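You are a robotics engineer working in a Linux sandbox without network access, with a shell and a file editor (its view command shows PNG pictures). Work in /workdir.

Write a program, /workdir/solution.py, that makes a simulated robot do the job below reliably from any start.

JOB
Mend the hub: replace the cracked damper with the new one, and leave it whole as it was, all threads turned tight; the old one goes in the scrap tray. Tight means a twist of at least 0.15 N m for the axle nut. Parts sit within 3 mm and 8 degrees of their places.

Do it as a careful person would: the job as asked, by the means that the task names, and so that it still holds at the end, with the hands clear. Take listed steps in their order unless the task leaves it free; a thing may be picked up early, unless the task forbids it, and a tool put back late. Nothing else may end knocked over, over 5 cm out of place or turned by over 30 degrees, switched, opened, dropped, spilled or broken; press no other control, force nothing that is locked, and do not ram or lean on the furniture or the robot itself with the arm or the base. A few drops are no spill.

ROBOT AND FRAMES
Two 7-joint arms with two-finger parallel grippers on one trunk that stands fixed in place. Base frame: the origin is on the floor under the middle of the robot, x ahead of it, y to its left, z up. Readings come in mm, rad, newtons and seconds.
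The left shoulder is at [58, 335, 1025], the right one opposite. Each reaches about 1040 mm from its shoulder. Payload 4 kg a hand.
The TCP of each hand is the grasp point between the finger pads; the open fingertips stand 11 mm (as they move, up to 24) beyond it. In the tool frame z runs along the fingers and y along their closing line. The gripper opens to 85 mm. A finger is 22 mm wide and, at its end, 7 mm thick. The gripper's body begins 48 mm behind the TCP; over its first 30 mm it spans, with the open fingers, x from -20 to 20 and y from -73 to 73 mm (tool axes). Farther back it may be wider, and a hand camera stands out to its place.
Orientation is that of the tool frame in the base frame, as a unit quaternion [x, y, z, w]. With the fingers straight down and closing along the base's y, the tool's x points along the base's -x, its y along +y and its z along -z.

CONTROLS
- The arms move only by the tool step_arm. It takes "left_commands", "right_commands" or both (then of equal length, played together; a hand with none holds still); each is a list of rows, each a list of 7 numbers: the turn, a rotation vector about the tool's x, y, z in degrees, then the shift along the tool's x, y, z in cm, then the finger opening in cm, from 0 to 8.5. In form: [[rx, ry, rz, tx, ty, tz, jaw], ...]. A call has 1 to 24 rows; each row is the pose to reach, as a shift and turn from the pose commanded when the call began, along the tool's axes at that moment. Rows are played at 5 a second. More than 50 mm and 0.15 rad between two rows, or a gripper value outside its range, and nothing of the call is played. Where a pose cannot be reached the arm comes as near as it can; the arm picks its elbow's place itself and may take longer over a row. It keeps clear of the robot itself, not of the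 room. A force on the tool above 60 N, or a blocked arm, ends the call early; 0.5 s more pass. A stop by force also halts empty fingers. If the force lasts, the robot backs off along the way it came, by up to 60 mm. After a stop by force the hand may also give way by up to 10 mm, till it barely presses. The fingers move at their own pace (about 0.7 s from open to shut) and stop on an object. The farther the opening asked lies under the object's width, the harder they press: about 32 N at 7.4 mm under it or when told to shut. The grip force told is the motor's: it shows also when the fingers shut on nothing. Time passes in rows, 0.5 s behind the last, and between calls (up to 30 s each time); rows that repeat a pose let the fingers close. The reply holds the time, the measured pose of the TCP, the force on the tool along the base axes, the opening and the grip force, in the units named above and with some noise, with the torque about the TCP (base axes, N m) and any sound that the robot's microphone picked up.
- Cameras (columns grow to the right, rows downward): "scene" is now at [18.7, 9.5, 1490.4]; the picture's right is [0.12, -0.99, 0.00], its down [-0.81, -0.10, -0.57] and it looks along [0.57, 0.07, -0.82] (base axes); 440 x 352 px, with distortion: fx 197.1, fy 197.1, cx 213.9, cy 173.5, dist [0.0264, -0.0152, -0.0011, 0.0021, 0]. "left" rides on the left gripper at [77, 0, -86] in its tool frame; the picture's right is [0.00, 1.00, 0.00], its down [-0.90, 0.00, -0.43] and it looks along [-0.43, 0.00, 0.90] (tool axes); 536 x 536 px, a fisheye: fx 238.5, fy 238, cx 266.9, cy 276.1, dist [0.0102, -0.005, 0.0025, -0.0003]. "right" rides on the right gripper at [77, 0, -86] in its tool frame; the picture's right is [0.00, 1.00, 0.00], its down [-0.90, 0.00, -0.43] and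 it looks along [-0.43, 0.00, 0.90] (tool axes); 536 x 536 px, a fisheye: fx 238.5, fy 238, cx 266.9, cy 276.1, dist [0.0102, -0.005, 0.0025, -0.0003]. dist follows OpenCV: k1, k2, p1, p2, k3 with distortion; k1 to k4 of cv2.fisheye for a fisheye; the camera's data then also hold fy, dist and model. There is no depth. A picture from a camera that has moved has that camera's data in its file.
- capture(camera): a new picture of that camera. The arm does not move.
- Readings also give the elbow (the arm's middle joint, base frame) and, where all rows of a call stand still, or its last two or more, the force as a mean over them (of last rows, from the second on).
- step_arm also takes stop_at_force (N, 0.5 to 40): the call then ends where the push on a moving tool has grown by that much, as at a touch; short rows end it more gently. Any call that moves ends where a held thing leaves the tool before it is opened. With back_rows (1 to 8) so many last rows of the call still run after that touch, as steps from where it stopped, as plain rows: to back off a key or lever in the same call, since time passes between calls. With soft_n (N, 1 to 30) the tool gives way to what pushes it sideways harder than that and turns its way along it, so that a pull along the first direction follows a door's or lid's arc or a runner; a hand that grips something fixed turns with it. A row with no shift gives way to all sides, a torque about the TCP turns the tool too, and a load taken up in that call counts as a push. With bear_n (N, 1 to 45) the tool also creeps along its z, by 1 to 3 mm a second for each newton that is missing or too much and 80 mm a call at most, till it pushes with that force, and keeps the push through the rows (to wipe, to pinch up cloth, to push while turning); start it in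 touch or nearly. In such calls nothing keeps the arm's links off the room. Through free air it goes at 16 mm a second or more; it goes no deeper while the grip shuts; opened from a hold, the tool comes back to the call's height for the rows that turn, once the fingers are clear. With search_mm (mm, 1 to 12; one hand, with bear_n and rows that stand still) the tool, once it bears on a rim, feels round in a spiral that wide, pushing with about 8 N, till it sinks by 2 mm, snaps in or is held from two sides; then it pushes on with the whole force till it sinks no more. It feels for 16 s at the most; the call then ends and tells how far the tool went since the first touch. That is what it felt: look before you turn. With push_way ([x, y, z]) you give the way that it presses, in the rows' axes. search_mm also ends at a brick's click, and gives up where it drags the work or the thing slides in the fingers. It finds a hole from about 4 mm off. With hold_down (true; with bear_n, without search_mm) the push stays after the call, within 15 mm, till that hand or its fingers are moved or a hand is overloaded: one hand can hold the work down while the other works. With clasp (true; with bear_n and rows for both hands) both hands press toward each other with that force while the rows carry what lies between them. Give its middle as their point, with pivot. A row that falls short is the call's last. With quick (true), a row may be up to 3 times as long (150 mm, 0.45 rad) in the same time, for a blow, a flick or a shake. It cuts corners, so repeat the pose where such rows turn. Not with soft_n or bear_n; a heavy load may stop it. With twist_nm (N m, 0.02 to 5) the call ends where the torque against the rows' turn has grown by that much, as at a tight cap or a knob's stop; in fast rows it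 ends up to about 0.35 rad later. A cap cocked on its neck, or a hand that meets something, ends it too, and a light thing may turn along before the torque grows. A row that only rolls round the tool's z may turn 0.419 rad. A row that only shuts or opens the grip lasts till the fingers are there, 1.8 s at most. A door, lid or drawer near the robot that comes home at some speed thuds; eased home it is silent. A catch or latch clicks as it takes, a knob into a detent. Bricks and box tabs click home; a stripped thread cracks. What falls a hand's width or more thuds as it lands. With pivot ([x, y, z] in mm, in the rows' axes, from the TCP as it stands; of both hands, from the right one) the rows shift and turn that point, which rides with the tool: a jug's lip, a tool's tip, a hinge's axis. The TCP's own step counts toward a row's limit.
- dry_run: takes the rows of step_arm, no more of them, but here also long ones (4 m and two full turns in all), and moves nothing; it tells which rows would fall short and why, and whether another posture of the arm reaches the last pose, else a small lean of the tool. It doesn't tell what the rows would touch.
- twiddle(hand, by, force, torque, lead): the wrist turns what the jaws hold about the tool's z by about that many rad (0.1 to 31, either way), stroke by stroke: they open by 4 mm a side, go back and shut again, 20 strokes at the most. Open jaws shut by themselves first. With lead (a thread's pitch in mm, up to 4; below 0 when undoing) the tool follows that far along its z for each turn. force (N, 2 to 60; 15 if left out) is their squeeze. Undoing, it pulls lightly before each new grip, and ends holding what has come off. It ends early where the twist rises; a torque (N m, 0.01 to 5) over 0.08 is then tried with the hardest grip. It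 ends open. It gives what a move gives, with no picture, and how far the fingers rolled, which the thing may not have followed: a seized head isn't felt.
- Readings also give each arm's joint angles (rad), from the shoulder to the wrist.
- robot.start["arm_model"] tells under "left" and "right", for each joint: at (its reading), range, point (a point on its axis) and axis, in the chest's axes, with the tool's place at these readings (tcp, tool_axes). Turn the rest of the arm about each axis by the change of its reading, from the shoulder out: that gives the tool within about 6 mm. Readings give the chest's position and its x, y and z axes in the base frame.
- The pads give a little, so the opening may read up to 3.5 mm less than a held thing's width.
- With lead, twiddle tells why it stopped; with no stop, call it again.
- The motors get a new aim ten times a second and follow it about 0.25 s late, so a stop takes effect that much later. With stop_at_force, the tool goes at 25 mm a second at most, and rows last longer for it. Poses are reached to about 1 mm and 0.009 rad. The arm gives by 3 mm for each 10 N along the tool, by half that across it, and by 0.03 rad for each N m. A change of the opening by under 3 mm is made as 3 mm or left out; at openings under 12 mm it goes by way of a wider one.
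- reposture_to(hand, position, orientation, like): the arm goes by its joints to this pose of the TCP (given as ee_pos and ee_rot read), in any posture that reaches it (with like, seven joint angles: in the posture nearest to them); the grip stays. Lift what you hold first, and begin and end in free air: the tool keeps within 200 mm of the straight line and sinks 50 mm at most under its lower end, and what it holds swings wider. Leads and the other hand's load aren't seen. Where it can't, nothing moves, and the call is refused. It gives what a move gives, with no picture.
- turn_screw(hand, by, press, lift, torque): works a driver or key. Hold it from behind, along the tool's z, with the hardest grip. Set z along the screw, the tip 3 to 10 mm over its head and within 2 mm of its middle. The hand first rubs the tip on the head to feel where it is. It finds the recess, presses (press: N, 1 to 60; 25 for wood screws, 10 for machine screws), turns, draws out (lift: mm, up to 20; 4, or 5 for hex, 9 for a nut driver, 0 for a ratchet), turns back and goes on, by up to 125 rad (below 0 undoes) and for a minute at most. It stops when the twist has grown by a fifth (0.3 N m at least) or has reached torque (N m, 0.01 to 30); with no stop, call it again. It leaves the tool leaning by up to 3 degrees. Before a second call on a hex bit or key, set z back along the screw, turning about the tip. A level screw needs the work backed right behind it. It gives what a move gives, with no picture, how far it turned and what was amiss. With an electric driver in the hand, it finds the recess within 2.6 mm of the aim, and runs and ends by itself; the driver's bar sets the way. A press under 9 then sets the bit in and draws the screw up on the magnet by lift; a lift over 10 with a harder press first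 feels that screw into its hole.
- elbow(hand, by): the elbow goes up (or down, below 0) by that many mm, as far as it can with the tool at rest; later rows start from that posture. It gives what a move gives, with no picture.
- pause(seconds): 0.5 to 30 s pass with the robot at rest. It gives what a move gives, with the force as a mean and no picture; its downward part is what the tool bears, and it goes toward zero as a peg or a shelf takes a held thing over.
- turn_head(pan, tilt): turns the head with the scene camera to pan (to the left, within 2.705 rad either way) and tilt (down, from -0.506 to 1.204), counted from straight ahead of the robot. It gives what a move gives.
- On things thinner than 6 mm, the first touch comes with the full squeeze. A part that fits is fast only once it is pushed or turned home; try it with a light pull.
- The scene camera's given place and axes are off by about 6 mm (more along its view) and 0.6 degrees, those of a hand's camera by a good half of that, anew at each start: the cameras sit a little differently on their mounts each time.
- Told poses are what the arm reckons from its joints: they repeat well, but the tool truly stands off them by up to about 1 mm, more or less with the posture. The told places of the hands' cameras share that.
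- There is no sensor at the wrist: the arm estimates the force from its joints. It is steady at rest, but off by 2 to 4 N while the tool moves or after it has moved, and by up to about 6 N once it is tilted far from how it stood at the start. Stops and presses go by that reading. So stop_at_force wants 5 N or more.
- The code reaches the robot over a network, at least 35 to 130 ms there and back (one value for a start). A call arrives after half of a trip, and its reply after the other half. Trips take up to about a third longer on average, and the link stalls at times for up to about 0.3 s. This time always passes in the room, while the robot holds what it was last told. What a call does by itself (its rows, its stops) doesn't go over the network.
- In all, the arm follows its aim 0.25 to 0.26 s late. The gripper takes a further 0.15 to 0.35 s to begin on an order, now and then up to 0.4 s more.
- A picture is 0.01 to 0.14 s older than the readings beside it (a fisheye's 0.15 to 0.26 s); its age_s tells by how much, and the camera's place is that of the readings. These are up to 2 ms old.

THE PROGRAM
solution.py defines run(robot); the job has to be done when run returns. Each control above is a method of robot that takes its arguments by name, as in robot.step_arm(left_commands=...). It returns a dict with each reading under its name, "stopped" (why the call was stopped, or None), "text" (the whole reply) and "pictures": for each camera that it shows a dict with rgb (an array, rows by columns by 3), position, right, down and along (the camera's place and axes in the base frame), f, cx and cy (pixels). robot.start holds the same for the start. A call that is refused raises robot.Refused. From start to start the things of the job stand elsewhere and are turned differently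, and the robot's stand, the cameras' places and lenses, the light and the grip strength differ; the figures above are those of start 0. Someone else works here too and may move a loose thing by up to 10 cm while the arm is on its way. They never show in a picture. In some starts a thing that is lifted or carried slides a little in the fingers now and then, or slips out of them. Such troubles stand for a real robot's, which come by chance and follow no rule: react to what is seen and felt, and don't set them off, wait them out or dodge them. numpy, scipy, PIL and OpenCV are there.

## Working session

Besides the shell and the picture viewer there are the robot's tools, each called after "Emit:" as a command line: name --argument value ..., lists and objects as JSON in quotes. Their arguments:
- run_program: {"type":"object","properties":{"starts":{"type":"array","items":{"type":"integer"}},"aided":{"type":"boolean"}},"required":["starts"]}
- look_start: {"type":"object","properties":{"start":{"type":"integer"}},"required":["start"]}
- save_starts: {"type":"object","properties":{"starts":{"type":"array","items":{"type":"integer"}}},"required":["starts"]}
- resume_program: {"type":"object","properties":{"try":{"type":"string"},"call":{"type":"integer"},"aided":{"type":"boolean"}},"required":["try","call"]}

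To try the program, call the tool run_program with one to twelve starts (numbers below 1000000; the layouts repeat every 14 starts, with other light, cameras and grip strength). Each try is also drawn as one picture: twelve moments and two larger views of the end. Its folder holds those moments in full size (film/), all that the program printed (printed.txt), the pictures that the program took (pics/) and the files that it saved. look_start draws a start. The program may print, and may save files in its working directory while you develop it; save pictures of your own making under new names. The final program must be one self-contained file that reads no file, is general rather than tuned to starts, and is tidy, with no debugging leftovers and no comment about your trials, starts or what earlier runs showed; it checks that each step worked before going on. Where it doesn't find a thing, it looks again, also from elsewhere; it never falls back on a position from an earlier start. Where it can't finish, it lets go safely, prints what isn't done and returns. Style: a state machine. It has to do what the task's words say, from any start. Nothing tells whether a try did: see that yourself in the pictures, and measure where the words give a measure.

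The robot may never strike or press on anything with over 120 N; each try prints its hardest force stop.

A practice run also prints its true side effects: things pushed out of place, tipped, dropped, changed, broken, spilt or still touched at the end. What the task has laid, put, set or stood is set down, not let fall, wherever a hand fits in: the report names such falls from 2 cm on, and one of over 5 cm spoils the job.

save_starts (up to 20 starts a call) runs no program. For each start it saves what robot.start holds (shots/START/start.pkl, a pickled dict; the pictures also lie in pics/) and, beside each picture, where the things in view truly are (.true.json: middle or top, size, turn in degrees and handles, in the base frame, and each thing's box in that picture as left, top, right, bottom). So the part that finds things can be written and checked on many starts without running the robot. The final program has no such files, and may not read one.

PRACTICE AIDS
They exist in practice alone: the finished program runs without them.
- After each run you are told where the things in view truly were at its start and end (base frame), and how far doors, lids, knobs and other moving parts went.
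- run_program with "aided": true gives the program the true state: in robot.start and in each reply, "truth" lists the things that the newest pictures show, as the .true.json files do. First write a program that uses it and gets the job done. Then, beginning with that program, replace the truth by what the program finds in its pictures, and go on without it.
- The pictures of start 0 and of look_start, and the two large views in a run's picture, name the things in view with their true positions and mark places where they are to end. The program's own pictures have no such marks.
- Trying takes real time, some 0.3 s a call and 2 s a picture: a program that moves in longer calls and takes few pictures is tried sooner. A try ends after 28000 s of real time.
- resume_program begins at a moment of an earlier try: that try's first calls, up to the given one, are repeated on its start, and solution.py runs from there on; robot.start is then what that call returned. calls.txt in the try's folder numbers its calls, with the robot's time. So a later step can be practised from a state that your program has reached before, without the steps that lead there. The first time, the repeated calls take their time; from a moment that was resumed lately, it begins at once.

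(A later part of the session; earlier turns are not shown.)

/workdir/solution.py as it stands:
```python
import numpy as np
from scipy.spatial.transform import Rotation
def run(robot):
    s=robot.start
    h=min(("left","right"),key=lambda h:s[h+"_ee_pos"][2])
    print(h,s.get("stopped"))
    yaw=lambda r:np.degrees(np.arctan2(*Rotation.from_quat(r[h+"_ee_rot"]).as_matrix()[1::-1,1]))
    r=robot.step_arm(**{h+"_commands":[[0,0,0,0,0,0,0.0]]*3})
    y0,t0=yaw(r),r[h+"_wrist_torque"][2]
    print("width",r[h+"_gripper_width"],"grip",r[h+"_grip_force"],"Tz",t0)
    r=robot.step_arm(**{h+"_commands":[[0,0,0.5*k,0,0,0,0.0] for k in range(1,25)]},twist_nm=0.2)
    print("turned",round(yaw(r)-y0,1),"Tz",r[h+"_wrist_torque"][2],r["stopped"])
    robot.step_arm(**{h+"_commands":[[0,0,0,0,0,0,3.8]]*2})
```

View /workdir/runs/058_start196/film.png

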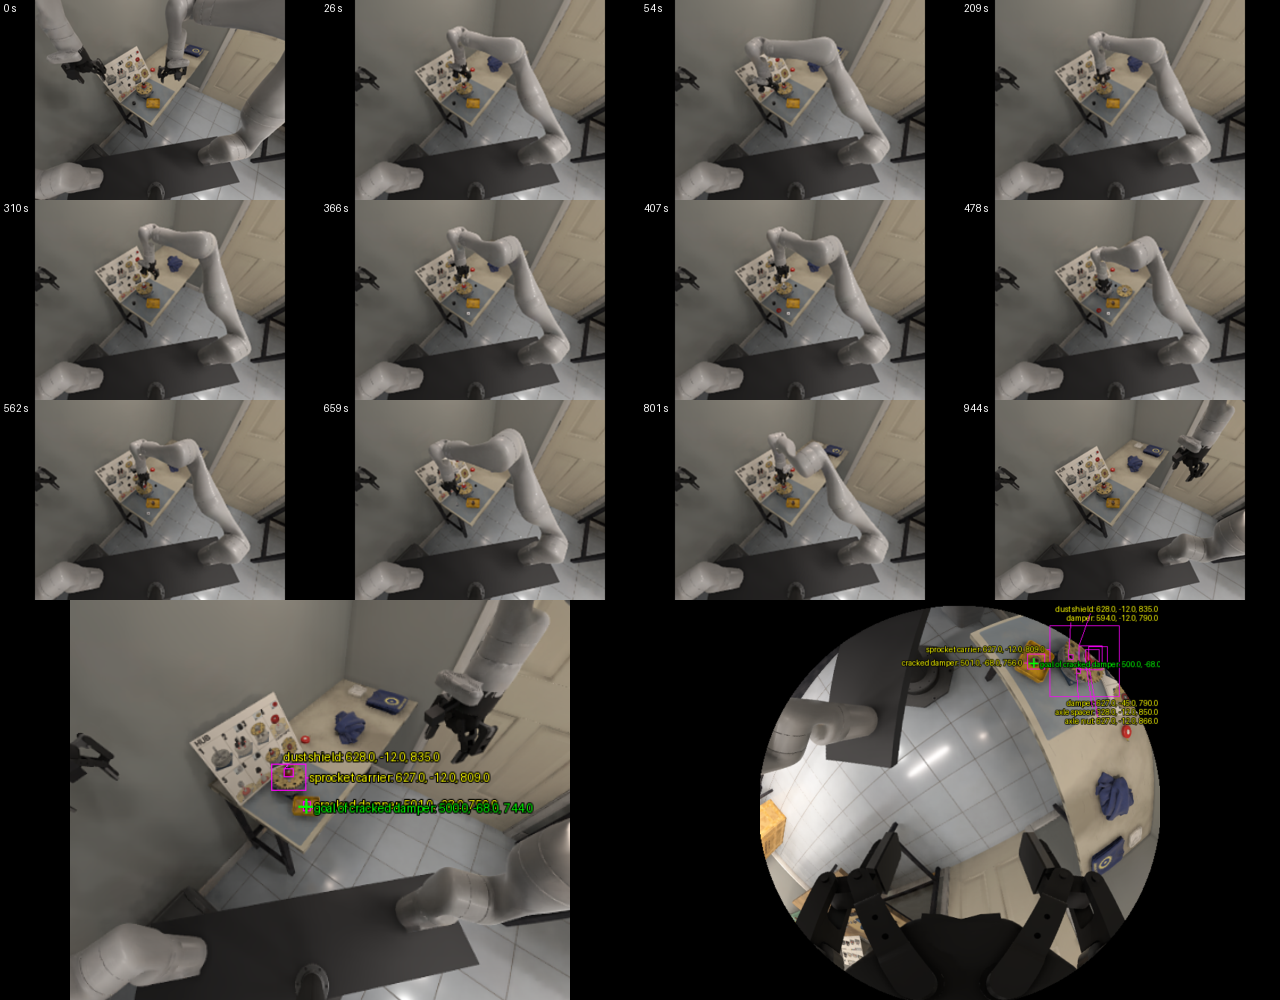

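```bash
cd /workdir; cp dev/final_v3.py solution.py; cmp solution.py runs/058_start343/solution.py && echo same; python3 dev/tidy.py; grep -n -i -E "#.*(start [0-9]|trial|earlier run|debug|todo)" solution.py
```

```text
same
long [] trailing []
unused []
undefined set() lines 1773
```

Emit:
run_program --starts '[348,349,350,351,352,353,354,355,356,357,358,359]'

```text
start 348: the program ran to its end; ended at 781 s after 225 calls; force stops 0; side effects: none; picture: runs/061_start348/film.png
truly, at the start (base frame, mm): damper middle [504.0, -54.0, 752.0], turned 29.0 degrees; sprocket carrier middle [592.0, 94.0, 809.0], turned -45.0 degrees; dust shield middle [592.0, 94.0, 835.0], turned -45.0 degrees; axle spacer middle [592.0, 94.0, 850.0], turned -45.0 degrees; axle nut middle [592.0, 94.0, 866.0], turned -45.0 degrees; scrap tray top [423.0, 50.0, 744.0], turned 26.0 degrees; scrap tray middle [423.0, 50.0, 753.0], turned 26.0 degrees
truly, at the end (base frame, mm): sprocket carrier middle [592.0, 94.0, 809.0], turned -45.0 degrees; dust shield middle [592.0, 93.0, 835.0], turned -45.0 degrees; axle spacer middle [592.0, 94.0, 850.0], turned -46.0 degrees; axle nut middle [592.0, 94.0, 866.0], turned 105.0 degrees; cracked damper middle [426.0, 50.0, 756.0], turned -109.0 degrees; scrap tray top [423.0, 50.0, 744.0], turned 26.0 degrees
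The hub is mended.

start 349: the program ran to its end; ended at 800 s after 219 calls; force stops 0; side effects: none; picture: runs/061_start349/film.png
truly, at the start (base frame, mm): damper middle [487.0, -214.0, 752.0], turned 45.0 degrees; sprocket carrier middle [556.0, -12.0, 809.0], turned -45.0 degrees; dust shield middle [556.0, -12.0, 835.0], turned -45.0 degrees; axle spacer middle [556.0, -12.0, 850.0], turned -45.0 degrees; axle nut middle [556.0, -12.0, 866.0], turned -45.0 degrees; scrap tray top [400.0, -19.0, 744.0], turned 121.0 degrees; scrap tray middle [400.0, -19.0, 753.0], turned 121.0 degrees
truly, at the end (base frame, mm): damper middle [524.0, -12.0, 790.0], turned 14.0 degrees; sprocket carrier middle [557.0, -12.0, 809.0], turned -45.0 degrees; dust shield middle [557.0, -12.0, 835.0], turned -45.0 degrees; axle spacer middle [557.0, -12.0, 850.0], turned -45.0 degrees; axle nut middle [556.0, -12.0, 866.0], turned -77.0 degrees; cracked damper middle [401.0, -17.0, 756.0], turned -15.0 degrees; scrap tray top [401.0, -18.0, 744.0], turned 121.0 degrees
The hub is mended.

start 350: the program ran to its end; ended at 812 s after 222 calls; force stops 0; side effects: none; picture: runs/061_start350/film.png
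truly, at the start (base frame, mm): damper middle [526.0, 91.0, 752.0], turned -132.0 degrees; sprocket carrier middle [627.0, -12.0, 809.0], turned -45.0 degrees; dust shield middle [627.0, -12.0, 835.0], turned -45.0 degrees; axle spacer middle [627.0, -12.0, 850.0], turned -45.0 degrees; axle nut middle [627.0, -12.0, 866.0], turned -45.0 degrees; scrap tray top [497.0, -68.0, 744.0], turned 79.0 degrees; scrap tray middle [497.0, -68.0, 753.0], turned 79.0 degrees
truly, at the end (base frame, mm): damper middle [594.0, -12.0, 790.0], turned -177.0 degrees; damper middle [627.0, -45.0, 790.0], turned -45.0 degrees; sprocket carrier middle [627.0, -12.0, 809.0], turned -45.0 degrees; dust shield middle [627.0, -12.0, 835.0], turned -45.0 degrees; axle spacer middle [628.0, -12.0, 850.0], turned -46.0 degrees; axle nut middle [627.0, -12.0, 866.0], turned -73.0 degrees; cracked damper middle [500.0, -66.0, 756.0], turned -56.0 degrees; scrap tray top [498.0, -68.0, 744.0], turned 79.0 degrees
The hub is mended.

start 351: the program ran to its end; ended at 805 s after 223 calls; force stops 0; side effects: none; picture: runs/061_start351/film.png
truly, at the start (base frame, mm): damper middle [558.0, 145.0, 752.0], turned -80.0 degrees; sprocket carrier middle [663.0, 23.0, 809.0], turned -45.0 degrees; dust shield middle [663.0, 23.0, 835.0], turned -45.0 degrees; axle spacer middle [663.0, 23.0, 850.0], turned -45.0 degrees; axle nut middle [663.0, 23.0, 866.0], turned -45.0 degrees; scrap tray top [513.0, -18.0, 744.0], turned 65.0 degrees; scrap tray middle [513.0, -18.0, 753.0], turned 65.0 degrees
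truly, at the end (base frame, mm): sprocket carrier middle [663.0, 23.0, 809.0], turned -46.0 degrees; dust shield middle [663.0, 23.0, 835.0], turned -46.0 degrees; axle spacer middle [663.0, 24.0, 850.0], turned -45.0 degrees; axle nut middle [663.0, 23.0, 866.0], turned -76.0 degrees; cracked damper middle [514.0, -18.0, 756.0], turned -69.0 degrees; scrap tray top [513.0, -20.0, 744.0], turned 65.0 degrees
The hub is mended.

start 352: the program ran to its end; ended at 779 s after 222 calls; force stops 0; side effects: none; picture: runs/061_start352/film.png
truly, at the start (base frame, mm): damper middle [600.0, -24.0, 752.0], turned 86.0 degrees; sprocket carrier middle [663.0, 94.0, 809.0], turned -45.0 degrees; dust shield middle [663.0, 94.0, 835.0], turned -45.0 degrees; axle nut middle [663.0, 94.0, 866.0], turned -45.0 degrees; scrap tray top [516.0, 58.0, 744.0], turned 133.0 degrees; scrap tray middle [516.0, 58.0, 753.0], turned 133.0 degrees; leaflet middle [814.0, 217.0, 873.0], turned -45.0 degrees
truly, at the end (base frame, mm): sprocket carrier middle [662.0, 94.0, 809.0], turned -46.0 degrees; dust shield middle [663.0, 94.0, 835.0], turned -56.0 degrees; axle spacer middle [662.0, 94.0, 850.0], turned -45.0 degrees; axle nut middle [663.0, 94.0, 866.0], turned 104.0 degrees; cracked damper middle [517.0, 60.0, 756.0], turned -2.0 degrees; scrap tray top [517.0, 57.0, 744.0], turned 133.0 degrees
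The hub is mended.

start 353: the program ran to its end; ended at 792 s after 222 calls; force stops 0; side effects: none; picture: runs/061_start353/film.png
truly, at the start (base frame, mm): damper middle [689.0, 7.0, 752.0], turned -107.0 degrees; sprocket carrier middle [663.0, 165.0, 809.0], turned -45.0 degrees; dust shield middle [663.0, 165.0, 835.0], turned -45.0 degrees; axle spacer middle [663.0, 165.0, 850.0], turned -45.0 degrees; axle nut middle [663.0, 165.0, 866.0], turned -45.0 degrees; scrap tray top [533.0, 93.0, 744.0], turned -5.0 degrees; scrap tray middle [533.0, 93.0, 753.0], turned -5.0 degrees; leaflet middle [817.0, 297.0, 873.0], turned -43.0 degrees
truly, at the end (base frame, mm): sprocket carrier middle [663.0, 165.0, 809.0], turned -45.0 degrees; dust shield middle [663.0, 165.0, 835.0], turned -45.0 degrees; axle spacer middle [663.0, 164.0, 850.0], turned -45.0 degrees; axle nut middle [663.0, 165.0, 866.0], turned 102.0 degrees; cracked damper middle [538.0, 96.0, 756.0], turned -141.0 degrees; scrap tray top [534.0, 93.0, 744.0], turned -5.0 degrees
The hub is mended.

start 354: the program ran to its end; ended at 805 s after 222 calls; force stops 0; side effects: none; picture: runs/061_start354/film.png
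truly, at the start (base frame, mm): damper middle [500.0, -110.0, 752.0], turned -64.0 degrees; sprocket carrier middle [592.0, -48.0, 809.0], turned -45.0 degrees; dust shield middle [592.0, -48.0, 835.0], turned -45.0 degrees; axle spacer middle [592.0, -48.0, 850.0], turned -45.0 degrees; axle nut middle [592.0, -48.0, 866.0], turned -45.0 degrees; scrap tray top [455.0, -6.0, 744.0], turned 45.0 degrees; scrap tray middle [455.0, -6.0, 753.0], turned 45.0 degrees; leaflet middle [740.0, 84.0, 873.0], turned -46.0 degrees
truly, at the end (base frame, mm): damper middle [559.0, -47.0, 790.0], turned -64.0 degrees; sprocket carrier middle [592.0, -48.0, 809.0], turned -45.0 degrees; dust shield middle [592.0, -47.0, 835.0], turned -45.0 degrees; axle spacer middle [592.0, -48.0, 850.0], turned -45.0 degrees; axle nut middle [592.0, -48.0, 866.0], turned -75.0 degrees; cracked damper middle [458.0, -5.0, 756.0], turned -90.0 degrees; scrap tray top [455.0, -5.0, 744.0], turned 45.0 degrees
The hub is mended.

start 355: the program ran to its end; ended at 852 s after 240 calls; force stops 0; side effects: none; picture: runs/061_start355/film.png
truly, at the start (base frame, mm): damper middle [520.0, -24.0, 752.0], turned 35.0 degrees; sprocket carrier middle [627.0, -83.0, 809.0], turned -45.0 degrees; dust shield middle [627.0, -83.0, 835.0], turned -45.0 degrees; axle spacer middle [627.0, -83.0, 850.0], turned -45.0 degrees; axle nut middle [627.0, -83.0, 866.0], turned -45.0 degrees; scrap tray top [690.0, -221.0, 744.0], turned -127.0 degrees; leaflet middle [773.0, 63.0, 873.0], turned -45.0 degrees
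truly, at the end (base frame, mm): damper middle [594.0, -83.0, 790.0], turned 20.0 degrees; sprocket carrier middle [627.0, -82.0, 809.0], turned -45.0 degrees; dust shield middle [628.0, -83.0, 835.0], turned -45.0 degrees; axle spacer middle [628.0, -82.0, 850.0], turned -46.0 degrees; axle nut middle [627.0, -83.0, 866.0], turned -77.0 degrees; cracked damper middle [691.0, -219.0, 756.0], turned -90.0 degrees; scrap tray top [691.0, -221.0, 744.0], turned -127.0 degrees
The hub is mended.

start 356: the program ran to its end; ended at 805 s after 225 calls; force stops 0; side effects: none; picture: runs/061_start356/film.png
truly, at the start (base frame, mm): damper middle [518.0, -68.0, 752.0], turned -170.0 degrees; sprocket carrier middle [663.0, -48.0, 809.0], turned -45.0 degrees; dust shield middle [663.0, -48.0, 835.0], turned -45.0 degrees; scrap tray top [579.0, 50.0, 744.0], turned -171.0 degrees; scrap tray middle [579.0, 50.0, 753.0], turned -171.0 degrees
truly, at the end (base frame, mm): damper middle [630.0, -48.0, 790.0], turned 145.0 degrees; sprocket carrier middle [662.0, -48.0, 809.0], turned -45.0 degrees; dust shield middle [663.0, -48.0, 835.0], turned -36.0 degrees; axle spacer middle [662.0, -48.0, 850.0], turned -60.0 degrees; axle nut middle [663.0, -48.0, 866.0], turned -74.0 degrees; cracked damper middle [582.0, 51.0, 756.0], turned 58.0 degrees; scrap tray top [579.0, 51.0, 744.0], turned -171.0 degrees
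The hub is mended.

start 357: the program ran to its end; ended at 797 s after 221 calls; force stops 0; side effects: none; picture: runs/061_start357/film.png
truly, at the start (base frame, mm): damper middle [576.0, -25.0, 752.0], turned -105.0 degrees; sprocket carrier middle [698.0, -83.0, 809.0], turned -45.0 degrees; dust shield middle [698.0, -83.0, 835.0], turned -45.0 degrees; axle spacer middle [698.0, -83.0, 850.0], turned -45.0 degrees; axle nut middle [698.0, -83.0, 866.0], turned -45.0 degrees; scrap tray top [615.0, -216.0, 744.0], turned -4.0 degrees; scrap tray middle [615.0, -216.0, 753.0], turned -4.0 degrees
truly, at the end (base frame, mm): damper middle [665.0, -83.0, 790.0], turned -149.0 degrees; sprocket carrier middle [697.0, -83.0, 809.0], turned -45.0 degrees; dust shield middle [698.0, -82.0, 835.0], turned -46.0 degrees; axle spacer middle [698.0, -83.0, 850.0], turned -46.0 degrees; axle nut middle [698.0, -83.0, 866.0], turned -73.0 degrees; cracked damper middle [617.0, -214.0, 756.0], turned 40.0 degrees; scrap tray top [617.0, -216.0, 744.0], turned -4.0 degrees
The hub is mended.

start 358: the program ran to its end; ended at 794 s after 220 calls; force stops 0; side effects: none; picture: runs/061_start358/film.png
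truly, at the start (base frame, mm): damper middle [680.0, -176.0, 752.0], turned 65.0 degrees; sprocket carrier middle [592.0, -48.0, 809.0], turned -45.0 degrees; dust shield middle [592.0, -48.0, 835.0], turned -45.0 degrees; axle spacer middle [592.0, -48.0, 850.0], turned -45.0 degrees; axle nut middle [592.0, -48.0, 866.0], turned -45.0 degrees; scrap tray top [463.0, -108.0, 744.0], turned 166.0 degrees; scrap tray middle [463.0, -108.0, 753.0], turned 166.0 degrees; leaflet middle [751.0, 84.0, 873.0], turned -47.0 degrees
truly, at the end (base frame, mm): damper middle [559.0, -47.0, 790.0], turned 36.0 degrees; sprocket carrier middle [591.0, -47.0, 809.0], turned -45.0 degrees; dust shield middle [592.0, -47.0, 835.0], turned -45.0 degrees; axle spacer middle [592.0, -48.0, 850.0], turned -46.0 degrees; axle nut middle [592.0, -48.0, 866.0], turned -77.0 degrees; cracked damper middle [466.0, -107.0, 756.0], turned 30.0 degrees; scrap tray top [463.0, -108.0, 744.0], turned 166.0 degrees
The hub is mended.

start 359: the program ran to its end; ended at 838 s after 241 calls; force stops 0; side effects: none; picture: runs/061_start359/film.png
truly, at the start (base frame, mm): damper middle [571.0, -177.0, 752.0], turned -154.0 degrees; sprocket carrier middle [627.0, -12.0, 809.0], turned -45.0 degrees; dust shield middle [627.0, -12.0, 835.0], turned -45.0 degrees; axle spacer middle [627.0, -12.0, 850.0], turned -45.0 degrees; axle nut middle [627.0, -12.0, 866.0], turned -45.0 degrees; scrap tray top [486.0, -82.0, 744.0], turned -9.0 degrees; scrap tray middle [486.0, -82.0, 753.0], turned -9.0 degrees
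truly, at the end (base frame, mm): damper middle [594.0, -12.0, 790.0], turned 177.0 degrees; damper middle [627.0, -45.0, 790.0], turned -45.0 degrees; sprocket carrier middle [627.0, -12.0, 809.0], turned -45.0 degrees; dust shield middle [627.0, -12.0, 835.0], turned -45.0 degrees; axle spacer middle [627.0, -12.0, 850.0], turned -45.0 degrees; axle nut middle [627.0, -12.0, 866.0], turned -18.0 degrees; cracked damper middle [488.0, -81.0, 756.0], turned 35.0 degrees; scrap tray top [486.0, -82.0, 744.0], turned -9.0 degrees
The hub is mended.
```

View /workdir/runs/061_start359/film.png

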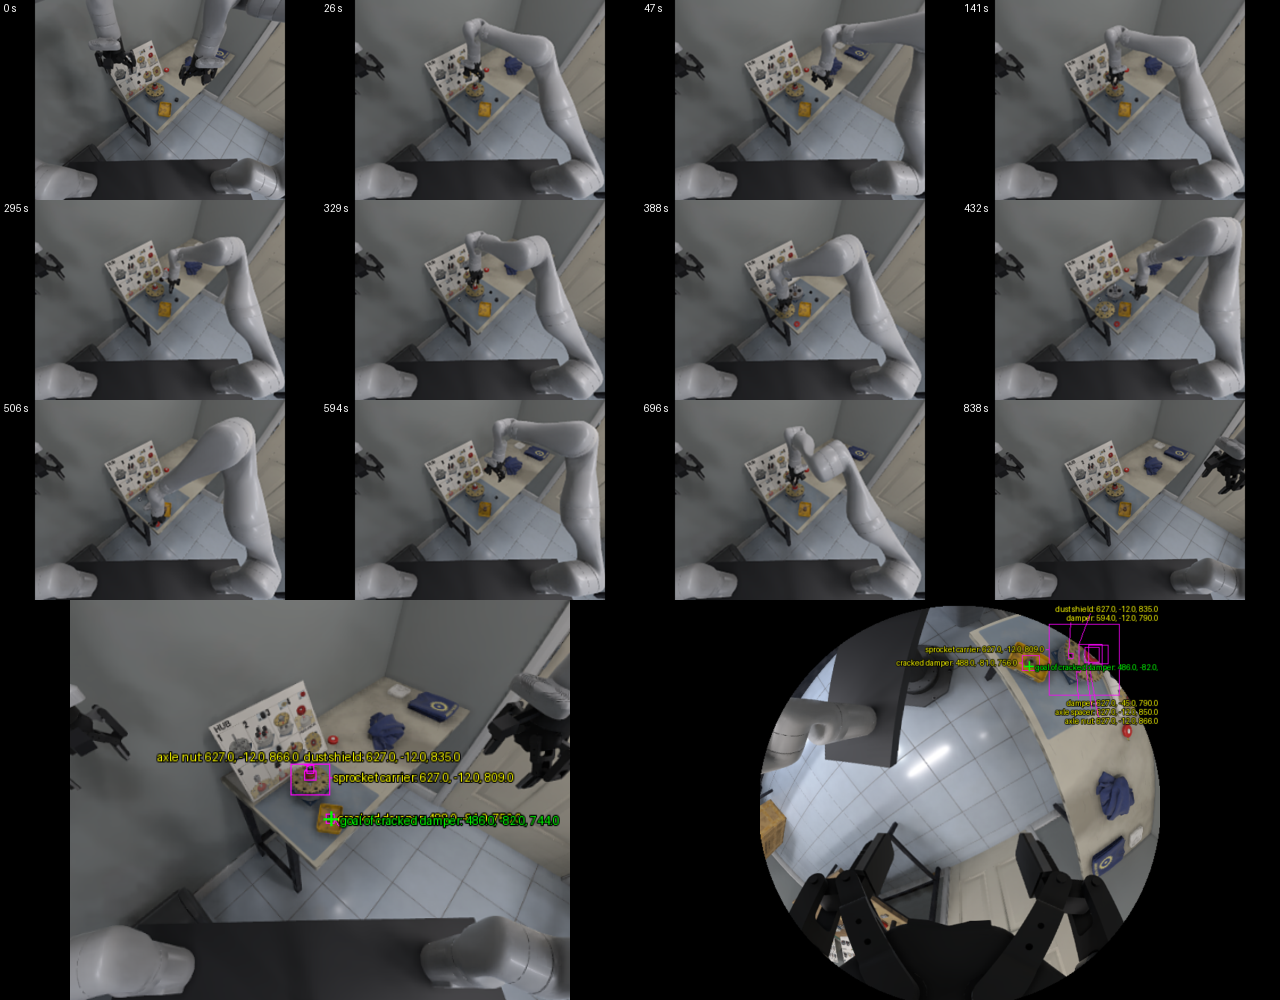

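```bash
cd /workdir; cmp solution.py runs/061_start359/solution.py && echo same; for d in runs/057_* runs/058_* runs/061_*; do n=$(grep -vc "The hub is mended" $d/printed.txt); [ "$n" -gt 0 ] && echo "$d: $(grep -v 'The hub is mended' $d/printed.txt | cut -c1-70 | tr '\n' '|')"; done; grep -l "The hub is mended" runs/057_*/printed.txt runs/058_*/printed.txt runs/061_*/printed.txt | wc -l
```

```text
same
runs/057_start184: fetch: the axle spacer did not come along|fetch: stopped in row 5 (left hand): the held thing left the tool; the|
runs/058_start196: park: stopped in row 8 (right hand): the held thing left the tool; the|fit: stopped in row 6 (right hand): the held thing left the tool; the |
runs/058_start198: park: stopped in row 8 (left hand): the held thing left the tool; the |fetch: stopped in row 5 (left hand): the held thing left the tool; the|
runs/058_start342: fetch: the jaws did not shut on the dust shield|
runs/058_start345: fetch: the jaws did not shut on the axle nut|
36
```

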